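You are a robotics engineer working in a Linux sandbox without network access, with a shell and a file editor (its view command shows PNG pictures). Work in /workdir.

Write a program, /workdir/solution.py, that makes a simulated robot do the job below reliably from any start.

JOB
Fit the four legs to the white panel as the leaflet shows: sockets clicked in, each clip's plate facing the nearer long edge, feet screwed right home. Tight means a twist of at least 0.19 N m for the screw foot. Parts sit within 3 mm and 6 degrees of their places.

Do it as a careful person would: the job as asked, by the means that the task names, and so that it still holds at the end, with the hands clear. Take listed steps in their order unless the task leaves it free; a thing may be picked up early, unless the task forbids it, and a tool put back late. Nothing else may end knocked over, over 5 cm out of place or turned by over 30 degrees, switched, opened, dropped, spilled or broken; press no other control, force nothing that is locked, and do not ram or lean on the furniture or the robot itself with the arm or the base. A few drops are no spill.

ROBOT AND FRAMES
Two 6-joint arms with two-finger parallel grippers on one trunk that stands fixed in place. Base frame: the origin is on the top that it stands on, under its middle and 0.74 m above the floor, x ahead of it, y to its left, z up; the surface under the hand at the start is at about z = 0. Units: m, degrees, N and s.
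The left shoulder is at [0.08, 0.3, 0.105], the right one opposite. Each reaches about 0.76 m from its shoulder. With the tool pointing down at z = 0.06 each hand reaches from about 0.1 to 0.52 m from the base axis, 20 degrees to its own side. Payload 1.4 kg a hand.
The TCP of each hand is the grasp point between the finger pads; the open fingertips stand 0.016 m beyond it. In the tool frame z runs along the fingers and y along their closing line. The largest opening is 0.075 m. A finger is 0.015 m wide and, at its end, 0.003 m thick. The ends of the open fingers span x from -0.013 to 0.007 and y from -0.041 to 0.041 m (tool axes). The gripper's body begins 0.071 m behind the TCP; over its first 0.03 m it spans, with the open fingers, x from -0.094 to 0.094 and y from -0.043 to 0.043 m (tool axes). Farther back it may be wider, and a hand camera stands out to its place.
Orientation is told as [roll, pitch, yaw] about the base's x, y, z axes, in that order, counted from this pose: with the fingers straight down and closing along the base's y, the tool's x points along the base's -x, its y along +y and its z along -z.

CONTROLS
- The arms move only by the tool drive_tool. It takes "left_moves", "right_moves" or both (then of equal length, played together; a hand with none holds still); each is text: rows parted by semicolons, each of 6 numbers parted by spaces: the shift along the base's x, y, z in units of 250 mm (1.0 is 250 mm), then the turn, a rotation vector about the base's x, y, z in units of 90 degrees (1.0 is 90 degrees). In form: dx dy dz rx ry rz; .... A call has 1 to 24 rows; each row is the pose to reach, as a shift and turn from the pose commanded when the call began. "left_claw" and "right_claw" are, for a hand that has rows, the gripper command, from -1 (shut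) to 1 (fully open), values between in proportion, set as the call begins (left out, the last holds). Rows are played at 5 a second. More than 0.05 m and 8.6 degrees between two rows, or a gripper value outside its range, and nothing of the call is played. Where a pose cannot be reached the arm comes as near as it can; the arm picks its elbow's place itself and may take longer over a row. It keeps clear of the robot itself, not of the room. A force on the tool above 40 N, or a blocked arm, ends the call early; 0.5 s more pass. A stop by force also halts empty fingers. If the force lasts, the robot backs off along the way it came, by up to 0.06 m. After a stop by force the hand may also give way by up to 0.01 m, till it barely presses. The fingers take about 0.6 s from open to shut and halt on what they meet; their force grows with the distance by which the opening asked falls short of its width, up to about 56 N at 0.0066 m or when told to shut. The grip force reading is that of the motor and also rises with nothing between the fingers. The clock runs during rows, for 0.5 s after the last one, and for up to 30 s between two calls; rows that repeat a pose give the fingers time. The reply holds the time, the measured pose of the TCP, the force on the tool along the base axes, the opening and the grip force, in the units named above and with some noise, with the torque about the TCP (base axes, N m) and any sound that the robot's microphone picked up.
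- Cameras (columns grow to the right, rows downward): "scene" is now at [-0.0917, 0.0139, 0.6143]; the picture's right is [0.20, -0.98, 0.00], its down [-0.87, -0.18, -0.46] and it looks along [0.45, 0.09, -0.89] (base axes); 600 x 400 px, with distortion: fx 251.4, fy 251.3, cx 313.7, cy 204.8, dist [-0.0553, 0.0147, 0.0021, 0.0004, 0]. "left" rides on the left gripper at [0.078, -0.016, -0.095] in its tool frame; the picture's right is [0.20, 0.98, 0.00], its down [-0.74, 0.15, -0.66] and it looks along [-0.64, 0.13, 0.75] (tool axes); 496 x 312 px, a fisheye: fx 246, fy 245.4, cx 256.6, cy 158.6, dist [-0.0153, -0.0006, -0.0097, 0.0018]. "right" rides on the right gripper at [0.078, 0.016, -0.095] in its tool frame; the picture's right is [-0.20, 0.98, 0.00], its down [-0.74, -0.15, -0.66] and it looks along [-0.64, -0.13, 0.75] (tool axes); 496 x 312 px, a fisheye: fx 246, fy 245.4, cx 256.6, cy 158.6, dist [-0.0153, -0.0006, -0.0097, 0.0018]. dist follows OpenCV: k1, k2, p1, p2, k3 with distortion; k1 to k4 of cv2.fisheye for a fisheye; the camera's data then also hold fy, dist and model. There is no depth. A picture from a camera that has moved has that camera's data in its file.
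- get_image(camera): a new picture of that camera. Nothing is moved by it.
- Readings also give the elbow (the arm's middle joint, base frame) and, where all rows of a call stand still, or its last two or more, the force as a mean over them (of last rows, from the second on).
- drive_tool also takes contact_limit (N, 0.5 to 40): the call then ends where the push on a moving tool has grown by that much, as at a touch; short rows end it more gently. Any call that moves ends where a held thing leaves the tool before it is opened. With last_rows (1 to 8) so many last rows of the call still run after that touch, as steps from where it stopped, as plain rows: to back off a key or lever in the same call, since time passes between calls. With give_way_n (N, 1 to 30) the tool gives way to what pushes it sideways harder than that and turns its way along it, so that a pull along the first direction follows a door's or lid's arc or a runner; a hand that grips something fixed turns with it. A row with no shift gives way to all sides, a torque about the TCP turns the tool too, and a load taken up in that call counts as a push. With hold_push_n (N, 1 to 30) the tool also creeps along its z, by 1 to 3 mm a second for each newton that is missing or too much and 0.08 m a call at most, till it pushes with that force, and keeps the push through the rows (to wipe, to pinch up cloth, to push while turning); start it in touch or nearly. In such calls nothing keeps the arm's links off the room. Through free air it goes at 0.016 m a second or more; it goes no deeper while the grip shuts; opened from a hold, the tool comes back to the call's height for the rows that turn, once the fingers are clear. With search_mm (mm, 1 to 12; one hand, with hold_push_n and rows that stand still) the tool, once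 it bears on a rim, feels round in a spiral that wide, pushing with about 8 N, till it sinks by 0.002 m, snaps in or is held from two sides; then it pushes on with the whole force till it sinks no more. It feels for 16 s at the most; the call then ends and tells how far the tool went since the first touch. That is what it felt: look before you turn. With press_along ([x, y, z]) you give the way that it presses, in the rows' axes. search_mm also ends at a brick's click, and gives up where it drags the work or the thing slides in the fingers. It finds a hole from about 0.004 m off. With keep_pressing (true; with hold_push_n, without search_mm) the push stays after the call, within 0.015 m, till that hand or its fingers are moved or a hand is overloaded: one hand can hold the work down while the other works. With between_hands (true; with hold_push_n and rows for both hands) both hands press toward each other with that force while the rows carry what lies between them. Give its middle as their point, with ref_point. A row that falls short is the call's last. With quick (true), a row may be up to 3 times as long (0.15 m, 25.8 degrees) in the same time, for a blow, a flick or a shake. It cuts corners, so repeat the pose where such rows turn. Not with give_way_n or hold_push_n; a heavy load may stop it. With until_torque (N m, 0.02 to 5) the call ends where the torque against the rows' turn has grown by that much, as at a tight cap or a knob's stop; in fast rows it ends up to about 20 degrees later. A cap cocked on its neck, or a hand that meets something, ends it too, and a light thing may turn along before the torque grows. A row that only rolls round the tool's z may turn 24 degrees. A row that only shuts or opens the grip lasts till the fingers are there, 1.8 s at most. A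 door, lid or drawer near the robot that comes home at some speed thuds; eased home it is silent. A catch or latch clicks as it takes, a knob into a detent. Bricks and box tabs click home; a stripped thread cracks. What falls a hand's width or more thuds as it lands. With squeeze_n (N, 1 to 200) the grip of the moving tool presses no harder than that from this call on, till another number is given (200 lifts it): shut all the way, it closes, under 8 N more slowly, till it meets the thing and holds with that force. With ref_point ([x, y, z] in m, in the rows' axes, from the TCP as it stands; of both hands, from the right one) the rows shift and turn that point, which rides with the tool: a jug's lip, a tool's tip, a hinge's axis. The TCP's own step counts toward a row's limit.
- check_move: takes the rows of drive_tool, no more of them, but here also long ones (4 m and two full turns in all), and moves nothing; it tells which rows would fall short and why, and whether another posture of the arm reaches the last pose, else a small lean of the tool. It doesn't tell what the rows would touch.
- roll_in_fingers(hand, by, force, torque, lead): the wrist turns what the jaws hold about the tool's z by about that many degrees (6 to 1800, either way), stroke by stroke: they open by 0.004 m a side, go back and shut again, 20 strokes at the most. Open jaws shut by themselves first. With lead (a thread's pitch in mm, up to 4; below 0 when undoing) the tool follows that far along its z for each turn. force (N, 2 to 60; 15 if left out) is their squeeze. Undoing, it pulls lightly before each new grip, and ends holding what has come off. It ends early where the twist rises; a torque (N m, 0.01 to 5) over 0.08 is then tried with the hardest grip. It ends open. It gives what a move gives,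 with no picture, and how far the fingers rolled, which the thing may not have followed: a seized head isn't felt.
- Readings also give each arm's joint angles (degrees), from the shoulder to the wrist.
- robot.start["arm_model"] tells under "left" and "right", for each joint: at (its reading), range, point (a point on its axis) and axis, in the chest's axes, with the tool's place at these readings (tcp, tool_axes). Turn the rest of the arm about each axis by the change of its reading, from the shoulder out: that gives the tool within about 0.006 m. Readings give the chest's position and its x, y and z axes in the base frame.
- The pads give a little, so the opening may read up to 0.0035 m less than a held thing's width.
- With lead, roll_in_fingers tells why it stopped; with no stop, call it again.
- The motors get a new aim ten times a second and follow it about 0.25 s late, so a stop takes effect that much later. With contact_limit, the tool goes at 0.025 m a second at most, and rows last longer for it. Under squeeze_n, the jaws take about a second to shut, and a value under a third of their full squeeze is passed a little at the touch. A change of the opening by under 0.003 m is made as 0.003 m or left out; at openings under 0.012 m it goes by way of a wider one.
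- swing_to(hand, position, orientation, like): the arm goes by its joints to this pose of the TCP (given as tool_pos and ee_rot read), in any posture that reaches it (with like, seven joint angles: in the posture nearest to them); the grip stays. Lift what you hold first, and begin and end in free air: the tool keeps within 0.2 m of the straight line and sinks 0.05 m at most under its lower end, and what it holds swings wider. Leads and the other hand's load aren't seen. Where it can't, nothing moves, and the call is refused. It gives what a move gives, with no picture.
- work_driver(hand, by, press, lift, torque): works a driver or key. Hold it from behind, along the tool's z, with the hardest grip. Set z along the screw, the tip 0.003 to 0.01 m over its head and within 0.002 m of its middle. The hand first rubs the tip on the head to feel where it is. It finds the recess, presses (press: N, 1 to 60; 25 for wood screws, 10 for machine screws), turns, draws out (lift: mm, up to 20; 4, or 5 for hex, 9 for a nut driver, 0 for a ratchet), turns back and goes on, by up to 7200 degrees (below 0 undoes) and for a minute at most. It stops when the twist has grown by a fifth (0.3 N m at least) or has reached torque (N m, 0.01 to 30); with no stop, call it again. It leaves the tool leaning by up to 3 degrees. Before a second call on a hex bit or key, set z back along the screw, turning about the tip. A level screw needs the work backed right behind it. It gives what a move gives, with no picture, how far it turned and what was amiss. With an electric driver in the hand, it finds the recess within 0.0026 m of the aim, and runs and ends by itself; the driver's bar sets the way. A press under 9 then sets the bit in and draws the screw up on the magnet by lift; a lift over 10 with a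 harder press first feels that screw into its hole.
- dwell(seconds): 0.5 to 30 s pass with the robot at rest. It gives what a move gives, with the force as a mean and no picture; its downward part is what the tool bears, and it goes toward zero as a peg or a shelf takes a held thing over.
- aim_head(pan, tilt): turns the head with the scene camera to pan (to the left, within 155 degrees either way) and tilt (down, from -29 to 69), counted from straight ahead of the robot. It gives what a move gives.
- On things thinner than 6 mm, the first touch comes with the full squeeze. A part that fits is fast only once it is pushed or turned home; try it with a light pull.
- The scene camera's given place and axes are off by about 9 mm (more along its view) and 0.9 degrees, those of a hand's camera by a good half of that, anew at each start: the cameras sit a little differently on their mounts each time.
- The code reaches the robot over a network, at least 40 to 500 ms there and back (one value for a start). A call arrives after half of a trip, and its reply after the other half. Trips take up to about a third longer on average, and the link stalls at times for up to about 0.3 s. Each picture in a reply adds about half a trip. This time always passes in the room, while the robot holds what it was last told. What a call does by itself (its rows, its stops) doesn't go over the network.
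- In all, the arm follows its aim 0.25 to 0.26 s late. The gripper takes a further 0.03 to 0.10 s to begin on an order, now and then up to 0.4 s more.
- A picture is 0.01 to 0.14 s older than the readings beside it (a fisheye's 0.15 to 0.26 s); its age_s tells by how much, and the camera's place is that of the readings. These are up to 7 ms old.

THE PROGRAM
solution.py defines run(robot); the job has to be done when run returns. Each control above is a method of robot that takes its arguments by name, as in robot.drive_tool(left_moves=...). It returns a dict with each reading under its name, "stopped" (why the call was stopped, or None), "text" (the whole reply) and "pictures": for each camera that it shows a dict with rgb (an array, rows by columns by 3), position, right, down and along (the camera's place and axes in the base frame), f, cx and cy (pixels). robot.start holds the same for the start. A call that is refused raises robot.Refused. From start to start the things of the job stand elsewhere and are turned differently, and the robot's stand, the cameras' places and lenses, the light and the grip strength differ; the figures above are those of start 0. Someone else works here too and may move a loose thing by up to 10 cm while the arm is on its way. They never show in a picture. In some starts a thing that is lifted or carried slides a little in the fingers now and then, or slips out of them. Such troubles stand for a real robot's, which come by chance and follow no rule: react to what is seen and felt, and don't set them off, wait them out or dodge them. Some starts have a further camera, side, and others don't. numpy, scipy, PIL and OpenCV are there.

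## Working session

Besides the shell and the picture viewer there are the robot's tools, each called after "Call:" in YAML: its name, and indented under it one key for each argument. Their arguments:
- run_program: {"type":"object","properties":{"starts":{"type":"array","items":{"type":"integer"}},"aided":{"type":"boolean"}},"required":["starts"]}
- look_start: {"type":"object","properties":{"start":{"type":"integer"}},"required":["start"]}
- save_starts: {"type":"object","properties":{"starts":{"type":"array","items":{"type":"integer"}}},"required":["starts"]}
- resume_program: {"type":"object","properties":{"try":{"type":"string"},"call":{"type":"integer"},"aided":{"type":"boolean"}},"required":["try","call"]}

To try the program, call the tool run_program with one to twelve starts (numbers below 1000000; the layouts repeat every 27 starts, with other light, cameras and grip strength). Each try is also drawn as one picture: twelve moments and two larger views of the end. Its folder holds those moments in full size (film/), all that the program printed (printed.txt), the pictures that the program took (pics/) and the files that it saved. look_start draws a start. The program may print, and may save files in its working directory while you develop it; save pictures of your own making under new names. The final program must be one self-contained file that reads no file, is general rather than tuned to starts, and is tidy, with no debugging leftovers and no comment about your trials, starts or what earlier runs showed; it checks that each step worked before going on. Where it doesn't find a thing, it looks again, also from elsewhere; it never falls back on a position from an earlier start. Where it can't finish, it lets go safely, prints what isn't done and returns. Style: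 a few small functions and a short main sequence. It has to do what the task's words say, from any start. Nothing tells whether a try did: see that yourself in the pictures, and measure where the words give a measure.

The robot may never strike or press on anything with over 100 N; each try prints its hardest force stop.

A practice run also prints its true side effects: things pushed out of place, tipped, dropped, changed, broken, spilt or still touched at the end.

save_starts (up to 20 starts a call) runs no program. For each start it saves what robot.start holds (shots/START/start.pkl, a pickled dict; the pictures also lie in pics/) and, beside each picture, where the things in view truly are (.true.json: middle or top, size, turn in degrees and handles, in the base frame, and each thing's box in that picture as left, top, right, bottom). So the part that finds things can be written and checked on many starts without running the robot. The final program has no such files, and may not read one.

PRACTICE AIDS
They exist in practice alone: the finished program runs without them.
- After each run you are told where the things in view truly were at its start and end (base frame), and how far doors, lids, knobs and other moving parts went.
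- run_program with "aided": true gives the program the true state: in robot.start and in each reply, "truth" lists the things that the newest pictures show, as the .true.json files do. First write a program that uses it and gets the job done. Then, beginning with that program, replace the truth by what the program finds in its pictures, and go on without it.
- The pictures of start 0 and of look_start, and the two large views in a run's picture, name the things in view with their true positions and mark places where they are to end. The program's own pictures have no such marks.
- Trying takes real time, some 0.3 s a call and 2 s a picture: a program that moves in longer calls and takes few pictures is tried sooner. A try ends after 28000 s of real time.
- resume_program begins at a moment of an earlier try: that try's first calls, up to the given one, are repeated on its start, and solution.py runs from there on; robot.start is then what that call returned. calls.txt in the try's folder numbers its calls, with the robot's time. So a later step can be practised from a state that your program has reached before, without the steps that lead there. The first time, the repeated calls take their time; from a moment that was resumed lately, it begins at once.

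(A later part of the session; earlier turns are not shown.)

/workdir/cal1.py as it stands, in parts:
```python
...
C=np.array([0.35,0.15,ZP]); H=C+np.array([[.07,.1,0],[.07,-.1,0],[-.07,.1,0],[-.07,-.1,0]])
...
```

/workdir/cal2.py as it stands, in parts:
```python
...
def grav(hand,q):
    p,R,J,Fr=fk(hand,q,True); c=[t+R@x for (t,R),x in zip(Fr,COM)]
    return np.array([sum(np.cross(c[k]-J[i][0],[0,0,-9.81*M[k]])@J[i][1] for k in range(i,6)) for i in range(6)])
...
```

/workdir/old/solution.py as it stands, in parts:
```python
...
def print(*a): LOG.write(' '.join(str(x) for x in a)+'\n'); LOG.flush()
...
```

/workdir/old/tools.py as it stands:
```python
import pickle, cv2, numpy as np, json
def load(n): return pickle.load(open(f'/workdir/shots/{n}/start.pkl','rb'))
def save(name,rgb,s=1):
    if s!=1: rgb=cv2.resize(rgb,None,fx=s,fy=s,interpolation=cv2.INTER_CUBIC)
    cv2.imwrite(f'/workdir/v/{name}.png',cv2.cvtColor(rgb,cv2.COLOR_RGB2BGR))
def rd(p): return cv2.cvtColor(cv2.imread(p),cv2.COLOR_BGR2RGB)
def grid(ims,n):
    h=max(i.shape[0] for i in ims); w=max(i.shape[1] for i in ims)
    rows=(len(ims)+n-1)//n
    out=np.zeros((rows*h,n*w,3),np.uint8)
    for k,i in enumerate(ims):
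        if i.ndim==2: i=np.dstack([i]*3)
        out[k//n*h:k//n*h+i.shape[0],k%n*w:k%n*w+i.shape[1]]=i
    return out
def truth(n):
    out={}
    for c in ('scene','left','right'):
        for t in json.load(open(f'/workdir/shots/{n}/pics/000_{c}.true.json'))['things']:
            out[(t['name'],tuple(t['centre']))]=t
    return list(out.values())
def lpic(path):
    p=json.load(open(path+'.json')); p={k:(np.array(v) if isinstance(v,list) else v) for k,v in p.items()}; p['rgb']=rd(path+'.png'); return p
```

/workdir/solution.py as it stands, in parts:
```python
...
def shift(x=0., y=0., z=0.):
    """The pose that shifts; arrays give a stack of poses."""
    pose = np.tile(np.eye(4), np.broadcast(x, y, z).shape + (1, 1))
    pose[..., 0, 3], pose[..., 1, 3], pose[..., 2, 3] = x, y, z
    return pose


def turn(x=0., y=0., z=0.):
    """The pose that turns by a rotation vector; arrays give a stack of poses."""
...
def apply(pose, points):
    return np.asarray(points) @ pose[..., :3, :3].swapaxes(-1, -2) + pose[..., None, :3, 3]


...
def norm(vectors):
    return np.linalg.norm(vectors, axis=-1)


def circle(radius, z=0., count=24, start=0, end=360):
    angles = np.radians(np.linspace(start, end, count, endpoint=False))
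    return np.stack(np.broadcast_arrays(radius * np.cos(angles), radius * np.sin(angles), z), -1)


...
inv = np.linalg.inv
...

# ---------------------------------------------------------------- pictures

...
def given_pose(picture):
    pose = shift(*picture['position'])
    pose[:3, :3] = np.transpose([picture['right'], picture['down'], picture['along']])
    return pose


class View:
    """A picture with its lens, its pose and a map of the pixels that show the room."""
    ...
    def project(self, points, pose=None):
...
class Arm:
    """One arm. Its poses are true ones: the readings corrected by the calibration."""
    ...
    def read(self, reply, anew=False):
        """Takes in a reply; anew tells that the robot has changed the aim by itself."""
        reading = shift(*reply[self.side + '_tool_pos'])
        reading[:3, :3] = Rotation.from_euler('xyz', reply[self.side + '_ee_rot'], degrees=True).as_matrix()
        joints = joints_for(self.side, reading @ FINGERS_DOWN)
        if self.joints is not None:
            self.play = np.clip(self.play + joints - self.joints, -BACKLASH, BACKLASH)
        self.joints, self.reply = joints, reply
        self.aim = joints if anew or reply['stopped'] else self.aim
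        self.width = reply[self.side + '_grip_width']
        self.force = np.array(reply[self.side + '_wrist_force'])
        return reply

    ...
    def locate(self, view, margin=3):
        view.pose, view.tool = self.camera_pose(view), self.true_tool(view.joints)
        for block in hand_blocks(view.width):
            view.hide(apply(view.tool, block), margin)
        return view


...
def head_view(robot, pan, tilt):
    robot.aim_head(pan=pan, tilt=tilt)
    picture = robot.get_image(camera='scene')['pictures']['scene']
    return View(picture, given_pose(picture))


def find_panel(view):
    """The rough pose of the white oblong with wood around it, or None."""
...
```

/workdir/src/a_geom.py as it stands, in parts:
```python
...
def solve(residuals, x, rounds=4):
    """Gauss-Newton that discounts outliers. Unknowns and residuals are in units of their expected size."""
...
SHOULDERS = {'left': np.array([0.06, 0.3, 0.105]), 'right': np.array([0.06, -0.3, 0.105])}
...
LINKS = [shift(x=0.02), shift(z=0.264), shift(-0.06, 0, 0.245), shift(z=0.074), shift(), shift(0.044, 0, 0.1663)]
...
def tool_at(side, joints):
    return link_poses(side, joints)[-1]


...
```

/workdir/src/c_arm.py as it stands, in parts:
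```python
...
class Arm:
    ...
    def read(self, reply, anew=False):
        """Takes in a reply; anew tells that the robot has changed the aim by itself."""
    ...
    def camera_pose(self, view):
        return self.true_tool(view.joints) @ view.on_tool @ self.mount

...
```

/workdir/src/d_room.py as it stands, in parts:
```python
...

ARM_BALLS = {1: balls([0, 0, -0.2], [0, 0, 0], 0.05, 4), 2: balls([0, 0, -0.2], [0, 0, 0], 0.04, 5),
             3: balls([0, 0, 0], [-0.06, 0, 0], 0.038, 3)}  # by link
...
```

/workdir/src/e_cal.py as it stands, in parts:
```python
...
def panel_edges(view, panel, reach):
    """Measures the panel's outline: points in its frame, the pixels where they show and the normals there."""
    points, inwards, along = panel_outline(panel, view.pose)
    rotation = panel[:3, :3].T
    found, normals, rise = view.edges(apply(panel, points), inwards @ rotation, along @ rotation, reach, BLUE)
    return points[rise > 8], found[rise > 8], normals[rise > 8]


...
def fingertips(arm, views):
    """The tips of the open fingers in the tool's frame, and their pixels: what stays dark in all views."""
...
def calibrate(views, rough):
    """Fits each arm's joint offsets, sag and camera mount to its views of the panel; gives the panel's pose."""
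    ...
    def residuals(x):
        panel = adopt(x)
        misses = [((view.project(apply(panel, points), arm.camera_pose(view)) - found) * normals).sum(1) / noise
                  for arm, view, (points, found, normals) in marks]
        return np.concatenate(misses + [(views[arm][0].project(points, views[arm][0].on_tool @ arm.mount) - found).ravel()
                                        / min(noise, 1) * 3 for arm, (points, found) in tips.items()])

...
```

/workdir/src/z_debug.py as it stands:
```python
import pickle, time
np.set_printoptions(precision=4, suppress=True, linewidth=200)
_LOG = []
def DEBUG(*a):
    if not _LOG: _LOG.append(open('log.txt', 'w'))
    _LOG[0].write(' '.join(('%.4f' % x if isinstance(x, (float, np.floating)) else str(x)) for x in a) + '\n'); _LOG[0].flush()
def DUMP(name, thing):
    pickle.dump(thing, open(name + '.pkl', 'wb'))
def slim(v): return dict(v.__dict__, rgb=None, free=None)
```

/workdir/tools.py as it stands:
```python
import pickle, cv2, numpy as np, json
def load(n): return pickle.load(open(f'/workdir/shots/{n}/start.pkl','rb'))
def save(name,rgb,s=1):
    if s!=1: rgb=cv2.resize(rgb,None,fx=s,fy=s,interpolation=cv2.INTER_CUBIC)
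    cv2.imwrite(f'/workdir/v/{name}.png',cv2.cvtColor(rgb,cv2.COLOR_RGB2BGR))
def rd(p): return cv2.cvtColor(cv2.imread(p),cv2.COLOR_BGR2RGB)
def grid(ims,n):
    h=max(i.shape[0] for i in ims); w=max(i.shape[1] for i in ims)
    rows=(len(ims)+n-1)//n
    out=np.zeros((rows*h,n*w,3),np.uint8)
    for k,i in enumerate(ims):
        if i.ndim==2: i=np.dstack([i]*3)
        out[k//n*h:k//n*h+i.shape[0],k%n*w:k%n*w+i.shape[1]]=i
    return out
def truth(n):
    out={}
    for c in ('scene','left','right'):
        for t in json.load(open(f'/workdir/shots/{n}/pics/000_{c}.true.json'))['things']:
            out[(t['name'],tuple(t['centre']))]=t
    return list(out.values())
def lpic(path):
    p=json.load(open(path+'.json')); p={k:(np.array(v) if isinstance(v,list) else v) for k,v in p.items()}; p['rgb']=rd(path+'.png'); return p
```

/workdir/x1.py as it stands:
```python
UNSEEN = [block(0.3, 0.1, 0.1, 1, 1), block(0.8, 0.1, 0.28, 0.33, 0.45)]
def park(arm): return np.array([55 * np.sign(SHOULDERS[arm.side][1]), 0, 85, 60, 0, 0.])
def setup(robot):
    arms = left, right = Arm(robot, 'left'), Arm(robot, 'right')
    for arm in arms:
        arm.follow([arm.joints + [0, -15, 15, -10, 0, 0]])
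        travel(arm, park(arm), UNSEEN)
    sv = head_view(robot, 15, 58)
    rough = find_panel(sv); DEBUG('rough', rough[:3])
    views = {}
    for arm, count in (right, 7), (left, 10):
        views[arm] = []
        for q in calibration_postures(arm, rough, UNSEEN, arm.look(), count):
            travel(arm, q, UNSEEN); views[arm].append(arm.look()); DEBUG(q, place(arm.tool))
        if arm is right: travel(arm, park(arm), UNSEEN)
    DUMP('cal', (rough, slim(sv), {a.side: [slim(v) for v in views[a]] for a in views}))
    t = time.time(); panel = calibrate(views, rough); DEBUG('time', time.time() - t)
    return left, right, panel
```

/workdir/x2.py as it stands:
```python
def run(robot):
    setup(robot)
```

```bash
cd /workdir; sed -i 's/ARM_BALLS = {1: balls(\[0, 0, -0.2\], \[0, 0, 0\], 0.05, 4)/ARM_BALLS = {1: balls([0, 0, -0.1], [0, 0, 0], 0.05, 2)/' src/d_room.py
cat > mock.py <<'E'
"""kinematic stand-in for the robot: catches crashes and tests planning"""
import numpy as np, tools, copy
from scipy.spatial.transform import Rotation as Rot
class Mock:
    class Refused(Exception): pass
    def __init__(s,S,n):
        s.S=S; s.start=tools.load(n); s.T={}; s.w={}; s.on={}; s.calls=0; s.rows=0
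        for h in ('left','right'):
            T=S.shift(*s.start[h+'_tool_pos']); T[:3,:3]=Rot.from_euler('xyz',s.start[h+'_ee_rot'],degrees=True).as_matrix(); s.T[h]=T@S.FINGERS_DOWN; s.w[h]=0.075
            s.on[h]=S.inv(s.T[h])@S.given_pose(s.start['pictures'][h])
        s.start['truth']=tools.truth(n)
    def reply(s):
        r=dict(s.start,pictures={},stopped=None); s.calls+=1
        for h,T in s.T.items():
            r[h+'_tool_pos']=T[:3,3].copy(); r[h+'_ee_rot']=Rot.from_matrix((T@s.S.FINGERS_DOWN)[:3,:3]).as_euler('xyz',degrees=True); r[h+'_grip_width']=s.w[h]
        return r
    def drive_tool(s,**a):
        for h in s.T:
            if h+'_moves' in a:
                rows=np.array([[float(x) for x in r.split()] for r in a[h+'_moves'].split(';')]); assert len(rows)<=24 and np.isfinite(rows).all(); s.rows+=len(rows)
                d=np.diff(np.vstack([np.zeros(6),rows]),axis=0); assert s.S.norm(d[:,:3]).max()*0.25<0.05
                Rs=Rot.from_rotvec(np.vstack([np.zeros(3),rows[:,3:]*90]),degrees=True); assert np.degrees((Rs[1:]*Rs[:-1].inv()).magnitude()).max()<8.6
                p=s.T[h][:3,3]+rows[-1,:3]*0.25; s.T[h]=s.S.turn(*rows[-1,3:]*90)@s.T[h]; s.T[h][:3,3]=p
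                if h+'_claw' in a: s.w[h]=(a[h+'_claw']+1)*0.0375
        return s.reply()
    def __getattr__(s,k): return lambda **a:s.reply()
    def get_image(s,camera):
        p=dict(s.start['pictures'][camera])
        if camera!='scene': C=s.T[camera]@s.on[camera]; p.update(position=C[:3,3],right=C[:3,0],down=C[:3,1],along=C[:3,2])
        return dict(pictures={camera:p},truth=s.start['truth'])
E
cat > t3.py <<'E'
import solution as S, mock, numpy as np, time, os
os.chdir('/tmp')
for n in range(27):
    r=mock.Mock(S,n); v=S.head_view(r,0,0); P=S.find_panel(v); t=time.time()
    S.calibrate=lambda v,r:r
    try: S.setup(r); ok='ok'
    except Exception as e: ok=repr(e)
    print(n,None if P is None else (P[:2,3].round(3),np.degrees(np.arcsin(P[1,0])).round()),ok,r.calls,r.rows,round(time.time()-t,1))
E
cat src/{a,b,c,d,e,z}_*.py x1.py x2.py > solution.py; python t3.py
```

```text
0 (array([0.344, 0.156]), np.float64(0.0)) ok 44 244 0.6
1 (array([0.264, 0.18 ]), np.float64(0.0)) ok 44 237 0.6
2 (array([0.332, 0.096]), np.float64(0.0)) ok 44 244 0.6
3 (array([0.328, 0.252]), np.float64(0.0)) ok 44 221 0.6
4 (array([0.28 , 0.212]), np.float64(0.0)) ok 44 215 0.5
5 (array([0.284, 0.084]), np.float64(0.0)) ok 44 233 0.6
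6 (array([0.356, 0.136]), np.float64(0.0)) ok 44 225 0.5
7 (array([0.34 , 0.236]), np.float64(0.0)) ok 44 201 0.5
8 (array([0.336, 0.152]), np.float64(0.0)) ok 45 251 0.5
9 (array([0.332, 0.148]), np.float64(0.0)) ok 44 232 0.5
10 (array([0.292, 0.1  ]), np.float64(0.0)) ok 44 233 0.5
11 (array([0.336, 0.144]), np.float64(0.0)) ok 44 234 0.5
12 (array([0.336, 0.244]), np.float64(0.0)) ok 45 225 0.4
13 (array([0.336, 0.26 ]), np.float64(0.0)) ok 44 220 0.6
14 (array([0.336, 0.144]), np.float64(0.0)) ok 44 250 0.5
15 (array([0.26 , 0.204]), np.float64(0.0)) ok 44 203 0.4
16 (array([0.34 , 0.156]), np.float64(0.0)) ok 45 222 0.5
17 (array([0.324, 0.104]), np.float64(0.0)) ok 45 262 0.5
18 (array([0.332, 0.204]), np.float64(0.0)) ok 44 220 0.5
19 (array([0.308, 0.236]), np.float64(0.0)) ok 45 221 0.5
20 (array([0.336, 0.148]), np.float64(0.0)) ok 45 230 0.5
21 (array([0.288, 0.224]), np.float64(0.0)) ok 44 217 0.5
22 (array([0.328, 0.248]), np.float64(0.0)) ok 45 233 0.6
23 (array([0.328, 0.148]), np.float64(0.0)) ok 44 241 0.6
24 (array([0.316, 0.084]), np.float64(0.0)) ok 44 238 0.5
25 (array([0.34, 0.14]), np.float64(0.0)) ok 44 239 0.5
26 (array([0.352, 0.156]), np.float64(0.0)) ok 44 235 0.5
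```

Call:
run_program:
  starts: [0,12]
  aided: true

```text
start 0: the program ran to its end; ended at 80 s after 64 calls; force stops 0; side effects: none; picture: runs/008_start0/film.png
truly, at the start (base frame, m): leg tube middle [0.125, 0.189, 0.048], turned -131.0 degrees; plinth clip middle [0.259, -0.095, 0.035], turned -90.0 degrees; leg tube middle [0.393, 0.677, 0.048], turned 156.0 degrees; plinth clip middle [0.262, -0.171, 0.035], turned -80.0 degrees; leg tube middle [0.189, 0.696, 0.048], turned 146.0 degrees; plinth clip middle [0.259, -0.245, 0.035], turned -90.0 degrees; leg tube middle [0.482, 0.544, 0.048], turned 68.0 degrees; plinth clip middle [0.287, -0.333, 0.038], turned 174.0 degrees; leg socket middle [0.293, 0.329, 0.02], turned -53.0 degrees; screw foot middle [0.409, -0.085, 0.02], turned 80.0 degrees; screw foot middle [0.209, -0.016, 0.019], turned 143.0 degrees; leg socket middle [0.357, 0.473, 0.034], turned 44.0 degrees; screw foot middle [0.435, -0.28, 0.019], turned 100.0 degrees; leg socket middle [0.265, 0.62, 0.034], turned -90.0 degrees; screw foot middle [0.369, -0.441, 0.019], turned -101.0 degrees; leaflet middle [0.641, 0.038, 0.133], turned -105.0 degrees
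truly, at the end (base frame, m): leg tube middle [0.125, 0.189, 0.048], turned -131.0 degrees; plinth clip middle [0.259, -0.095, 0.035], turned -90.0 degrees; plinth clip middle [0.262, -0.171, 0.035], turned -80.0 degrees; leg tube middle [0.189, 0.696, 0.048], turned 146.0 degrees; plinth clip middle [0.259, -0.245, 0.035], turned -90.0 degrees; leg tube middle [0.482, 0.544, 0.048], turned 68.0 degrees; plinth clip middle [0.287, -0.333, 0.038], turned 174.0 degrees; leg socket middle [0.293, 0.329, 0.02], turned -53.0 degrees; screw foot middle [0.409, -0.085, 0.02], turned 80.0 degrees; leg socket middle [0.169, 0.42, 0.02], turned 172.0 degrees; screw foot middle [0.209, -0.016, 0.019], turned 143.0 degrees; leg socket middle [0.357, 0.473, 0.034], turned 44.0 degrees; screw foot middle [0.435, -0.28, 0.019], turned 100.0 degrees; leg socket middle [0.265, 0.62, 0.034], turned -90.0 degrees; screw foot middle [0.369, -0.441, 0.019], turned -101.0 degrees

start 12: the program ran to its end; ended at 90 s after 64 calls; force stops 0; side effects: none; picture: runs/008_start12/film.png
truly, at the start (base frame, m): leg tube middle [0.449, 0.416, 0.048], turned -33.0 degrees; plinth clip middle [0.259, 0.005, 0.035], turned -90.0 degrees; plinth clip middle [0.286, -0.074, 0.039], turned -51.0 degrees; leg tube middle [0.201, 0.629, 0.048], turned 20.0 degrees; plinth clip middle [0.365, -0.084, 0.035], turned 99.0 degrees; leg tube middle [0.014, 0.474, 0.048], turned -21.0 degrees; plinth clip middle [0.259, -0.22, 0.035], turned -90.0 degrees; leg socket middle [0.265, 0.495, 0.034], turned -90.0 degrees; screw foot middle [0.142, 0.07, 0.019], turned 170.0 degrees; leg socket middle [0.414, 0.542, 0.022], turned 130.0 degrees; screw foot middle [0.437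, 0.036, 0.019], turned 38.0 degrees; leg socket middle [0.265, 0.645, 0.034], turned -90.0 degrees; screw foot middle [0.172, -0.235, 0.019], turned -4.0 degrees; leg socket middle [0.363, 0.727, 0.034], turned 23.0 degrees; screw foot middle [0.402, -0.272, 0.02], turned 138.0 degrees; leaflet middle [0.608, 0.209, 0.133], turned -84.0 degrees
truly, at the end (base frame, m): leg tube middle [0.449, 0.416, 0.048], turned -33.0 degrees; plinth clip middle [0.259, 0.005, 0.035], turned -90.0 degrees; leg tube middle [0.185, 0.393, 0.048], turned 39.0 degrees; plinth clip middle [0.286, -0.074, 0.039], turned -51.0 degrees; leg tube middle [0.201, 0.629, 0.048], turned 20.0 degrees; plinth clip middle [0.365, -0.084, 0.035], turned 99.0 degrees; leg tube middle [0.014, 0.474, 0.048], turned -21.0 degrees; plinth clip middle [0.259, -0.22, 0.035], turned -90.0 degrees; leg socket middle [0.265, 0.495, 0.034], turned -90.0 degrees; screw foot middle [0.142, 0.07, 0.019], turned 170.0 degrees; leg socket middle [0.414, 0.542, 0.022], turned 130.0 degrees; screw foot middle [0.437, 0.036, 0.019], turned 38.0 degrees; leg socket middle [0.265, 0.645, 0.034], turned -90.0 degrees; screw foot middle [0.172, -0.235, 0.019], turned -4.0 degrees; screw foot middle [0.402, -0.272, 0.02], turned 138.0 degrees; leaflet middle [0.608, 0.209, 0.133], turned -84.0 degrees
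```

```bash
cd /workdir; tail -n 8 runs/008*/log.txt; python -c "
from tools import *
for n in range(27):
    for t in truth(n):
        if t['name']=='leaflet': print(n,t['centre'],t['size'],t['yaw'])"
```

```text
==> runs/008_start0/log.txt <==
[-21.0656 -43.215  119.3935  67.2373  34.4028  -8.9142] [0.1657 0.1513 0.2228]
[ 12.1491 -18.4236 104.7131  75.5018   8.4034  43.8511] [0.2761 0.3523 0.1904]
[ -6.465  -48.7714 129.4049  48.0785  -3.0456  61.4562] [0.2889 0.3217 0.2137]
[-27.6433 -36.6607 110.9699  83.9259  -6.6101  66.647 ] [0.2232 0.2818 0.215 ]
cal 0.3590 2025 [[ 0.9997  0.0238  0.      0.3429]
 [-0.0238  0.9997  0.      0.152 ]
 [ 0.      0.      1.      0.018 ]] [(array([-0.8826,  1.6844, -1.8429,  0.6121, -0.4181,  2.4136]), array([ 0.    , -0.0503,  0.0694,  0.3992,  0.    ,  0.    ]), array([-0.0016,  0.0018,  0.0031]), array([-0.5228,  0.5086, -0.5028])), (array([-1.4922, -0.5726, -3.8703, -0.9991, -2.4843,  3.6866]), array([ 0.    ,  0.0851,  0.5457, -0.3448,  0.    ,  0.    ]), array([-0.0047,  0.0016, -0.009 ]), array([ 0.0006, -0.4256,  0.2601]))] [ 8.2033  0.2005 13.3502  5.526   0.7297  6.4411  1.7087  9.5616]
time 2.2137

==> runs/008_start12/log.txt <==
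[ 12.4662 -44.8314 129.6498  57.8491  -5.0972  38.32  ] [0.2372 0.3823 0.1676]
[ 27.8912 -18.4236 104.7131  75.5018   8.4034  43.8511] [0.2541 0.4098 0.1902]
[  3.4263 -36.5897 121.194   80.2255  26.4634  49.8382] [0.2013 0.269  0.1646]
[-41.2892 -32.7267 126.883   76.0208 -30.4546  96.8047] [0.264  0.2825 0.1784]
cal 0.3624 2086 [[ 0.9999  0.0166  0.      0.3395]
 [-0.0166  0.9999  0.      0.2462]
 [ 0.      0.      1.      0.018 ]] [(array([ 0.1767,  0.0987, -1.7301,  0.5023,  2.1659,  1.2832]), array([ 0.    ,  0.0756,  0.3533, -0.712 ,  0.    ,  0.    ]), array([ 0.0009, -0.001 , -0.0055]), array([-0.2586,  0.6258, -0.4237])), (array([-1.0659, -0.5842,  0.2544, -1.8533, -0.0531,  1.4408]), array([ 0.    ,  0.1587,  0.0241, -0.0269,  0.    ,  0.    ]), array([-0.0013, -0.0023, -0.0011]), array([-0.5251, -0.019 , -0.2788]))] [13.9022 26.8242  0.6955 17.098  15.2193 29.7789  5.1605 26.4498]
time 2.4364
0 [0.641, 0.038, 0.133] [0.42, 0.193, 0.265] -105.0
12 [0.608, 0.209, 0.133] [0.42, 0.193, 0.265] -84.0
17 [0.642, 0.066, 0.133] [0.42, 0.193, 0.265] -72.0
21 [0.584, 0.287, 0.133] [0.42, 0.193, 0.265] -73.0
23 [0.603, 0.223, 0.133] [0.42, 0.193, 0.265] -90.0
```

```bash
cd /workdir; sed -i 's|/ min(noise, 1) \* 3 for|/ noise * 2 for|' src/e_cal.py; cat > mk.sh <<'E'
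#!/bin/bash
cd /workdir; cat src/[a-y]_*.py src/z_debug.py "$@" > solution.py; python -c "import solution"
E
chmod +x mk.sh; ./mk.sh x1.py x2.py; cat > off.py <<'E'
import solution as S, numpy as np, pickle, tools, cv2
from solution import *
S.DEBUG=print
def fat(d):
    v=View(d['lens'],d['pose']); v.__dict__.update({k:x for k,x in d.items() if k not in('rgb','free')}); return v
class R0:
    start=tools.load(0)
def arm_of(side): return Arm(R0,side)
E
cat > t4.py <<'E'
from off import *
import sys
for run in sys.argv[1:]:
    rough,sv,vs=pickle.load(open(f'runs/{run}/cal.pkl','rb'))
    views={}
    for h in vs:
        a=arm_of(h); views[a]=[a.locate(fat(d)) for d in vs[h]]; print(fingertips(a,views[a])[1])
    P=calibrate(views,rough); ims=[]
    for a in views:
        for v in views[a]:
            pts,f,n=panel_edges(v,P,2); im=v.lens['rgb'].copy(); e=((v.project(apply(P,pts))-f)*n).sum(1)
            for u,ee in zip(f,e): cv2.circle(im,tuple(np.int32(u.round())),1,(255,0,0) if abs(ee)>0.7 else (0,200,0),-1)
            ims.append(im[:220]); print(len(pts),'%.2f'%np.median(abs(e)),end=' | ')
    tools.save('a',tools.grid(ims,4))
E
python t4.py 008_start12 008_start0
```

```text
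[[184.8766 145.    ]
 [321.0868 121.25  ]]
[[187.651  121.25  ]
 [327.8834 144.25  ]]
cal 0.3611185876515174 2086 [[ 0.9999  0.0167  0.      0.3395]
 [-0.0167  0.9999  0.      0.2462]
 [ 0.      0.      1.      0.018 ]] [(array([ 0.1779,  0.0889, -1.7159,  0.4974,  2.1678,  1.1671]), array([ 0.    ,  0.076 ,  0.3528, -0.7134,  0.    ,  0.    ]), array([ 0.0012, -0.001 , -0.0055]), array([-0.2596,  0.5455, -0.3349])), (array([-1.0702, -0.5843,  0.2568, -1.855 , -0.0538,  1.4249]), array([ 0.    ,  0.1586,  0.0241, -0.0274,  0.    ,  0.    ]), array([-0.0013, -0.0023, -0.0011]), array([-0.525 , -0.029 , -0.2675]))] [ 8.846  17.4961  1.093  11.6784 10.0893 19.8521  3.4879 17.7195]
135 0.36 | 127 0.36 | 135 0.48 | 133 0.42 | 118 0.43 | 113 0.35 | 116 0.34 | 144 0.31 | 124 0.50 | 116 0.39 | 116 0.29 | 113 0.34 | 116 0.42 | 113 0.35 | 118 0.15 | 119 0.48 | 122 0.30 | [[188.9633 133.5   ]
 [329.4349 109.75  ]]
[[202.7758 114.5   ]
 [331.0979 137.25  ]]
cal 0.35900678836241307 2025 [[ 0.9997  0.0238  0.      0.3429]
 [-0.0238  0.9997  0.      0.1521]
 [ 0.      0.      1.      0.018 ]] [(array([-0.8766,  1.7001, -1.869 ,  0.6158, -0.419 ,  2.3099]), array([ 0.    , -0.051 ,  0.0715,  0.3958,  0.    ,  0.    ]), array([-0.0013,  0.0018,  0.0031]), array([-0.5156,  0.4329, -0.4245])), (array([-1.4839, -0.5752, -3.8171, -1.0225, -2.4868,  3.7631]), array([ 0.    ,  0.084 ,  0.543 , -0.3613,  0.    ,  0.    ]), array([-0.0048,  0.0018, -0.0092]), array([ 0.0091, -0.3904,  0.2016]))] [5.9287 0.3986 9.5424 3.2958 0.7187 5.0044 1.4224 6.7181]
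125 0.44 | 130 0.25 | 137 0.40 | 118 0.36 | 121 0.34 | 112 0.33 | 103 0.31 | 122 0.32 | 120 0.71 | 116 0.29 | 105 0.39 | 120 0.58 | 123 0.35 | 115 0.33 | 111 0.35 | 115 0.55 | 124 0.24 | 
```

View /workdir/v/a.png

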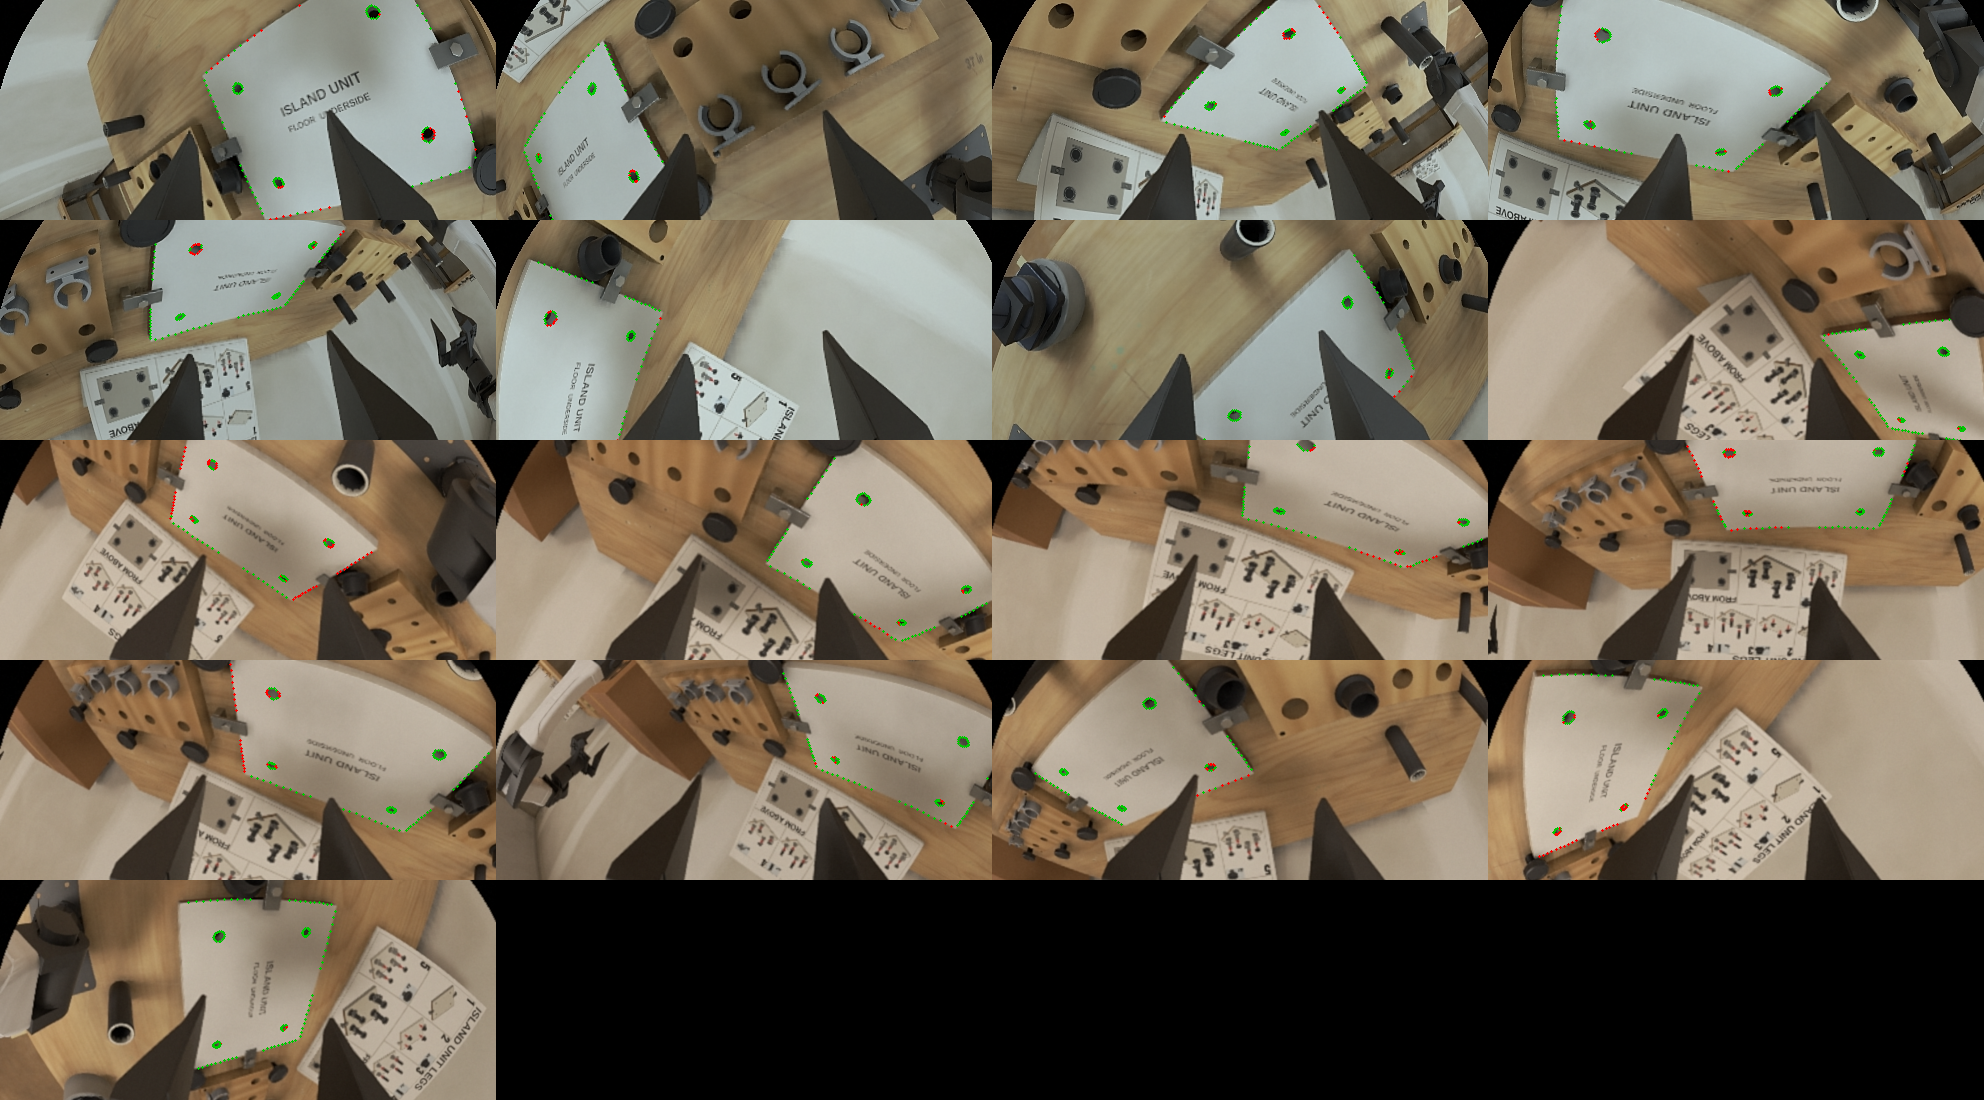

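```bash
cd /workdir; cat > t5.py <<'E'
from off import *
import sys
S.DEBUG=lambda *a:0
def loadrun(run):
    if run.startswith('005'):
        log,pics=pickle.load(open(f'runs/{run}/log.pkl','rb')); views={}
        for h in ('right','left'):
            r=R0(); r.start=pics[0]['reading']; a=Arm(r,h); views[a]=[]
            for p in pics:
                a.read(p['reading'])
                if p['hand']!=h: continue
                v=View(p,None); v.joints=a.joints-a.play; v.on_tool=inv(tool_at(h,a.joints))@given_pose(p); v.width=a.width; views[a].append(a.locate(v))
        return shift(0.335,0.15,0.018),views
    rough,sv,vs=pickle.load(open(f'runs/{run}/cal.pkl','rb')); views={}
    for h in vs:
        a=arm_of(h); views[a]=[a.locate(fat(d)) for d in vs[h]]
    return rough,views
ft=S.fingertips; S.fingertips=lambda a,vs:ft(a,[v for v in vs if v.width>0.07])
if __name__=='__main__':
  for run in sys.argv[1:]:
    rough,views=loadrun(run)
    P=calibrate(views,rough)
    marks=[(a,v,panel_edges(v,P,2)) for a in views for v in views[a]]; tips={a:S.fingertips(a,views[a]) for a in views}
    def res(x,raw=0):
        for arm, own in zip(views, x[12:].reshape(-1, 15)):
            arm.offsets = own[:6] * [1.5, 0.7, 1, 2, 2, 3.5]
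            arm.sag = np.r_[0, [0.02, 0.2, 0.6] + own[6:9] * [0.04, 0.15, 0.3], 0, 0]
            arm.mount = shift(*own[9:12] * 0.004) @ turn(*own[12:] * 0.5)
        pan=shift(*x[:3]*0.01)@P@turn(*x[3:6]*[U[0],U[0],2])
        out=[]
        for a,v,(p,f,n) in marks:
            hole=(abs(p[:,0])<0.08)&(abs(p[:,1])<0.11)&(abs(p[:,1])>0.09); c=np.sign(p)*[.07,.1,0]
            q=np.where(hole[:,None],c+np.sign(p)*[x[6],x[7],0]*0.002+(p-c)*(1+x[8]*.1),p+np.sign(p)*(abs(p)>[.119,.149,1])*[x[9],x[10],0]*0.002)
            out.append(((v.project(apply(pan,q),a.camera_pose(v))-f)*n).sum(1)-x[11]*0.3)
        t=np.concatenate([(views[a][0].project(p,views[a][0].on_tool@a.mount)-f).ravel() for a,(p,f) in tips.items()])
        if raw: return np.concatenate(out),t
        return np.r_[np.concatenate(out)/1.5,np.tile(t/1.5,U[1])]
    for U in (0,0),(0,40),(1,40):
        x=solve(res,np.zeros(42),10); o,t=res(x,1)
        print(run,U,'med %.2f'%np.median(abs(o)),'z %.1f'%(x[2]*10),'tilt',(x[3:5]*U[0]).round(2),'holes',(x[6:8]*2).round(1),'r %.1f'%(7.3*(1+x[8]*.1)),'size',(x[9:11]*2).round(1),'b %.2f'%(x[11]*.3),'tips',t.round(1),'sag',[a.sag[1:4].round(2) for a in views])
E
python t5.py 008_start12 008_start0 005_start0 005_start8 005_start26
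```

```text
008_start12 (0, 0) med 0.32 z -0.6 tilt [0. 0.] holes [-0.6  0.1] r 7.1 size [-0.5  0.2] b 0.05 tips [ 2.1 -6.  -1.4 -5.1  2.9 -6.9 -1.8 -6.6] sag [array([ 0.06,  0.17, -0.37]), array([ 0.14,  0.05, -0.07])]
008_start12 (0, 40) med 0.42 z -4.1 tilt [0. 0.] holes [-0.3  0.4] r 7.2 size [-0.3  0.6] b 0.12 tips [ 0.7 -0.2 -0.4 -0.1  0.6 -0.3 -0.8 -0.4] sag [array([ 0.07,  0.13, -0.07]), array([0.15, 0.08, 0.23])]
008_start12 (1, 40) med 0.41 z -6.7 tilt [-0.05  0.79] holes [0.2 0.5] r 7.4 size [0.2 0.7] b 0.24 tips [ 0.8 -0.2 -0.4 -0.1  0.5 -0.4 -0.7 -0.4] sag [array([0.04, 0.09, 0.05]), array([0.13, 0.11, 0.24])]
008_start0 (0, 0) med 0.36 z -5.6 tilt [0. 0.] holes [0.  0.5] r 7.4 size [-0.   0.7] b 0.09 tips [-1.9  1.9 -4.5  2.   0.4 -0.1 -1.1 -0.7] sag [array([-0.05, -0.04,  0.45]), array([ 0.09,  0.26, -0.04])]
008_start0 (0, 40) med 0.38 z -5.6 tilt [0. 0.] holes [-0.2  0.1] r 7.4 size [-0.3  0.2] b 0.09 tips [ 0.1 -0.1 -0.5  0.5  0.2 -0.  -0.2 -0.1] sag [array([-0.03,  0.02,  0.52]), array([0.1 , 0.28, 0.06])]
008_start0 (1, 40) med 0.33 z -6.7 tilt [0.31 0.59] holes [0.2 0.2] r 7.5 size [0.3 0.2] b 0.15 tips [ 0.2 -0.1 -0.5  0.4  0.2 -0.  -0.1 -0.2] sag [array([-0.03,  0.01,  0.53]), array([0.11, 0.3 , 0.07])]
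005_start0 (0, 0) med 0.27 z -1.6 tilt [0. 0.] holes [0.5 1. ] r 7.5 size [0.8 1.5] b 0.13 tips [ 1.1 -3.9 -3.1 -3.4  1.1 -1.7 -2.7 -2.7] sag [array([-0.02,  0.09,  0.08]), array([ 0.01,  0.17, -0.19])]
005_start0 (0, 40) med 0.29 z -3.1 tilt [0. 0.] holes [0.4 0.9] r 7.5 size [0.6 1.3] b 0.14 tips [ 0.9 -0.2 -0.8  0.1  1.  -0.  -1.6 -0.4] sag [array([-0.02,  0.06,  0.41]), array([ 0.02,  0.19, -0.08])]
005_start0 (1, 40) med 0.27 z -4.4 tilt [0.16 0.35] holes [0.6 0.9] r 7.5 size [0.8 1.3] b 0.16 tips [ 1.  -0.1 -0.7  0.   1.  -0.2 -1.5 -0.6] sag [array([-0.03,  0.04,  0.39]), array([ 0.02,  0.22, -0.09])]
005_start8 (0, 0) med 0.28 z 4.0 tilt [0. 0.] holes [-0.6 -0.1] r 7.5 size [-1.2 -0.3] b 0.23 tips [-0.2 -7.4 -4.7 -6.1  1.5 -5.1 -2.8 -6.5] sag [array([ 0.1 , -0.1 ,  0.14]), array([ 0.08,  0.05, -0.  ])]
005_start8 (0, 40) med 0.34 z 0.3 tilt [0. 0.] holes [-0.4  0.1] r 7.5 size [-1. -0.] b 0.25 tips [ 0.9 -0.4 -0.9  0.2  1.1 -0.4 -1.5 -0.8] sag [array([ 0.09, -0.15,  0.52]), array([0.06, 0.09, 0.18])]
005_start8 (1, 40) med 0.30 z -2.4 tilt [-0.24  0.66] holes [0.  0.1] r 7.6 size [-0.5 -0. ] b 0.27 tips [ 1.  -0.4 -0.9  0.   0.8 -0.7 -1.4 -0.8] sag [array([ 0.07, -0.06,  0.46]), array([0.05, 0.11, 0.16])]
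005_start26 (0, 0) med 0.27 z 4.6 tilt [0. 0.] holes [-0.   0.4] r 7.6 size [-0.5  0.4] b 0.25 tips [-1.5 -7.7 -6.5 -6.3  3.2 -2.8 -1.9 -4.1] sag [array([ 0.03, -0.08,  0.18]), array([ 0.03,  0.11, -0.06])]
005_start26 (0, 40) med 0.29 z 1.8 tilt [0. 0.] holes [0.  0.6] r 7.7 size [-0.5  0.6] b 0.27 tips [ 0.6 -0.6 -1.   0.4  1.8  0.2 -1.5 -0.8] sag [array([ 0.01, -0.16,  0.69]), array([0.02, 0.14, 0.07])]
005_start26 (1, 40) med 0.27 z -0.8 tilt [-0.08  0.62] holes [0.3 0.5] r 7.7 size [-0.   0.6] b 0.29 tips [ 0.7 -0.5 -1.   0.3  1.6 -0.  -1.4 -0.9] sag [array([-0.01, -0.11,  0.64]), array([0.01, 0.17, 0.06])]
```

```bash
cd /workdir; cat > t6.py <<'E'
from t5 import *
import cal2
for run in sys.argv[1:]:
    rough,views=loadrun(run)
    P=calibrate(views,rough)
    a=list(views)[1]; vs=views[a]
    marks=[panel_edges(v,P,2) for v in vs]; tp,tf=S.fingertips(a,vs)
    Q=np.array([v.joints for v in vs]); ON=np.array([v.on_tool for v in vs]); G=np.array([cal2.grav(a.side,q) for q in Q]); D=(Q-Q.mean(0))/57.3
    idx=np.concatenate([[k]*len(m[0]) for k,m in enumerate(marks)]); p,f,n=[np.concatenate([m[k] for m in marks]) for k in range(3)]
    groups=dict(base=(np.r_[1.5,.7,1,2,2,3.5,[.004]*3,[.5]*3,.02,.02,2]),z=[.005],sag=[0,.1,.3,.7,.7,.7],gain=[1.]*6,quad=[1.]*6,link=[.003]*15,tilt=[1.,1],foc=[.01,2,2],size=[.01,.3],ax=[.5]*15)
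    def res(y,use,raw=0):
        x={};k=0
        for g,s in groups.items():
            x[g]=np.zeros(len(s))
            if g in use: x[g]=y[k:k+len(s)]*s; k+=len(s)
        b=x['base']; q=Q+b[:6]+G*x['sag']+D*x['gain']+D*D*x['quad']
        T=shift(*SHOULDERS[a.side])
        for j in range(6):
            T=T@turn(**{'zyyyxz'[j]:q[:,j]})@LINKS[j]
            if j<5: T=T@shift(*x['link'][3*j:3*j+3])@turn(*x['ax'][3*j:3*j+3])
        M=shift(*b[6:9])@turn(*b[9:12]); C=inv(T@ON@M)@shift(b[12],b[13],x['z'][0])@P@turn(*x['tilt'],b[14])
        pc=np.einsum('nij,nj->ni',C[idx,:3,:3],p*(1+x['size'][0]))+C[idx,:3,3]
        c=np.array([vs[0].lens['cx'],vs[0].lens['cy']]); lens=lambda u:c+(u-c)*(1+x['foc'][0])+x['foc'][1:]
        o=((lens(vs[0].project(pc,np.eye(4)))-f)*n).sum(1)-x['size'][1]
        t=(lens(vs[0].project(tp,ON[0]@M))-tf).ravel()
        if raw: return o,t,x
        return o/0.7
    for use in ('base size','base size z sag','base size z sag gain','base size z sag gain quad','base size z sag link','base size z sag tilt','base size z sag foc','base size z sag ax'):
        use=use.split(); y=solve(lambda y:res(y,use),np.zeros(sum(len(groups[g]) for g in use)),7); o,t,x=res(y,use,1)
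        print(run,use[-1],'cost %.0f med %.3f'%(np.log(1+(o/1.4)**2).sum()*4,np.median(abs(o))),'tips',t.round(1),'z',x['z'].round(4),(x[use[-1]]*(1000 if use[-1]=='link' else 1)).round(3))
E
python t6.py 005_start0 005_start8 005_start26
```

```text
005_start0 size cost 1660 med 0.254 tips [ 1.4 -2.9 -2.6 -3.3] z [0.] [0.007 0.076]
005_start0 sag cost 1409 med 0.240 tips [ 1.5 -4.2 -3.1 -4.8] z [0.0005] [ 0.     0.015  0.145 -0.287 -0.377  1.959]
005_start0 gain cost 1311 med 0.235 tips [ 1.3 -4.7 -2.8 -5.3] z [0.0027] [ 0.135  2.193 -0.282 -0.474 -0.157  0.05 ]
005_start0 quad cost 1270 med 0.238 tips [ 1.5 -4.3 -2.8 -5. ] z [0.002] [-0.105 -0.427 -0.246  0.015 -0.1    0.005]
005_start0 link cost 1363 med 0.231 tips [ 0.5 -1.2 -1.9 -1.8] z [0.0003] [ 1.025  0.129 -0.089  1.237  0.129  0.226 -1.686  0.129 -1.817 -0.656  0.129  2.015 -0.656 -0.025 -3.442]
005_start0 tilt cost 1282 med 0.220 tips [ 1.7 -3.8 -1.9 -4.4] z [-0.003] [0.305 0.621]
005_start0 foc cost 1331 med 0.230 tips [ 1.1 -2.6 -3.1 -3.8] z [0.0006] [-0.001  1.692 -3.   ]
005_start0 ax cost 1165 med 0.220 tips [ 1.2 -3.9 -3.1 -4.8] z [0.0007] [ 0.095  0.    -0.791  0.156 -0.293  0.437  0.072 -0.107 -0.009 -0.133  0.346  0.029 -0.133 -0.175  0.077]
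005_start8 size cost 1839 med 0.286 tips [ 1.6 -2.4 -3.1 -4.2] z [0.] [0.007 0.077]
005_start8 sag cost 1809 med 0.289 tips [ 1.5 -2.6 -2.9 -4.3] z [0.001] [0.    0.027 0.044 0.012 0.086 0.208]
005_start8 gain cost 1709 med 0.280 tips [ 2.  -2.7 -3.1 -4.3] z [0.0017] [ 0.235  1.913  0.128 -0.094  0.316  0.088]
005_start8 quad cost 1565 med 0.269 tips [ 2.3 -3.6 -2.7 -5.1] z [0.0041] [-0.232 -0.041 -0.41  -0.246 -0.148 -0.069]
005_start8 link cost 1607 med 0.264 tips [ 1.  -1.6 -2.6 -2.8] z [0.0014] [ 0.451  0.048 -0.518  0.004  0.048  0.331 -0.43   0.048 -0.911 -0.27   0.048 -0.623 -0.27  -1.897 -0.948]
005_start8 tilt cost 920 med 0.174 tips [ 1.1 -2.2 -1.8 -3.2] z [-0.0027] [-0.135  0.912]
005_start8 foc cost 1802 med 0.288 tips [ 1.4 -2.  -2.9 -3.9] z [0.001] [-0.     0.422 -1.039]
005_start8 ax cost 1648 med 0.269 tips [ 1.6 -3.4 -2.8 -4.9] z [0.0009] [ 0.342 -0.093  0.756  0.298  0.127  0.193  0.115  0.017 -0.072  0.082 -0.791  0.021  0.082 -0.083  0.053]
005_start26 size cost 1586 med 0.250 tips [ 2.9 -1.2 -2.4 -2.9] z [0.] [0.008 0.017]
005_start26 sag cost 1476 med 0.241 tips [ 2.7 -0.7 -1.8 -2.2] z [0.0026] [ 0.     0.001  0.121 -0.035  0.252  0.016]
005_start26 gain cost 1394 med 0.239 tips [ 2.8 -0.2 -2.2 -1.8] z [0.0006] [0.248 1.548 0.23  0.318 0.294 0.117]
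005_start26 quad cost 1246 med 0.230 tips [ 3.1 -1.  -1.8 -2.4] z [0.0025] [-0.262 -0.033 -0.323 -0.155 -0.056 -0.056]
005_start26 link cost 1330 med 0.230 tips [ 2.5 -1.4 -1.9 -2.7] z [0.0015] [ 0.982  0.263 -0.547  0.577  0.263  0.121 -1.197  0.263 -0.986  0.387  0.263  0.195  0.387 -1.578 -0.046]
005_start26 tilt cost 1029 med 0.182 tips [ 2.1 -0.5 -1.  -1.8] z [-0.0005] [-0.05   0.706]
005_start26 foc cost 1475 med 0.243 tips [ 2.8 -0.7 -1.7 -2.1] z [0.0027] [-0.    -0.275 -0.275]
005_start26 ax cost 1411 med 0.243 tips [ 2.6 -1.7 -2.  -3.3] z [0.0023] [ 0.062  0.067  0.205  0.203 -0.118  0.127  0.068  0.136  0.044  0.046 -0.998 -0.007  0.046 -0.093  0.008]
```

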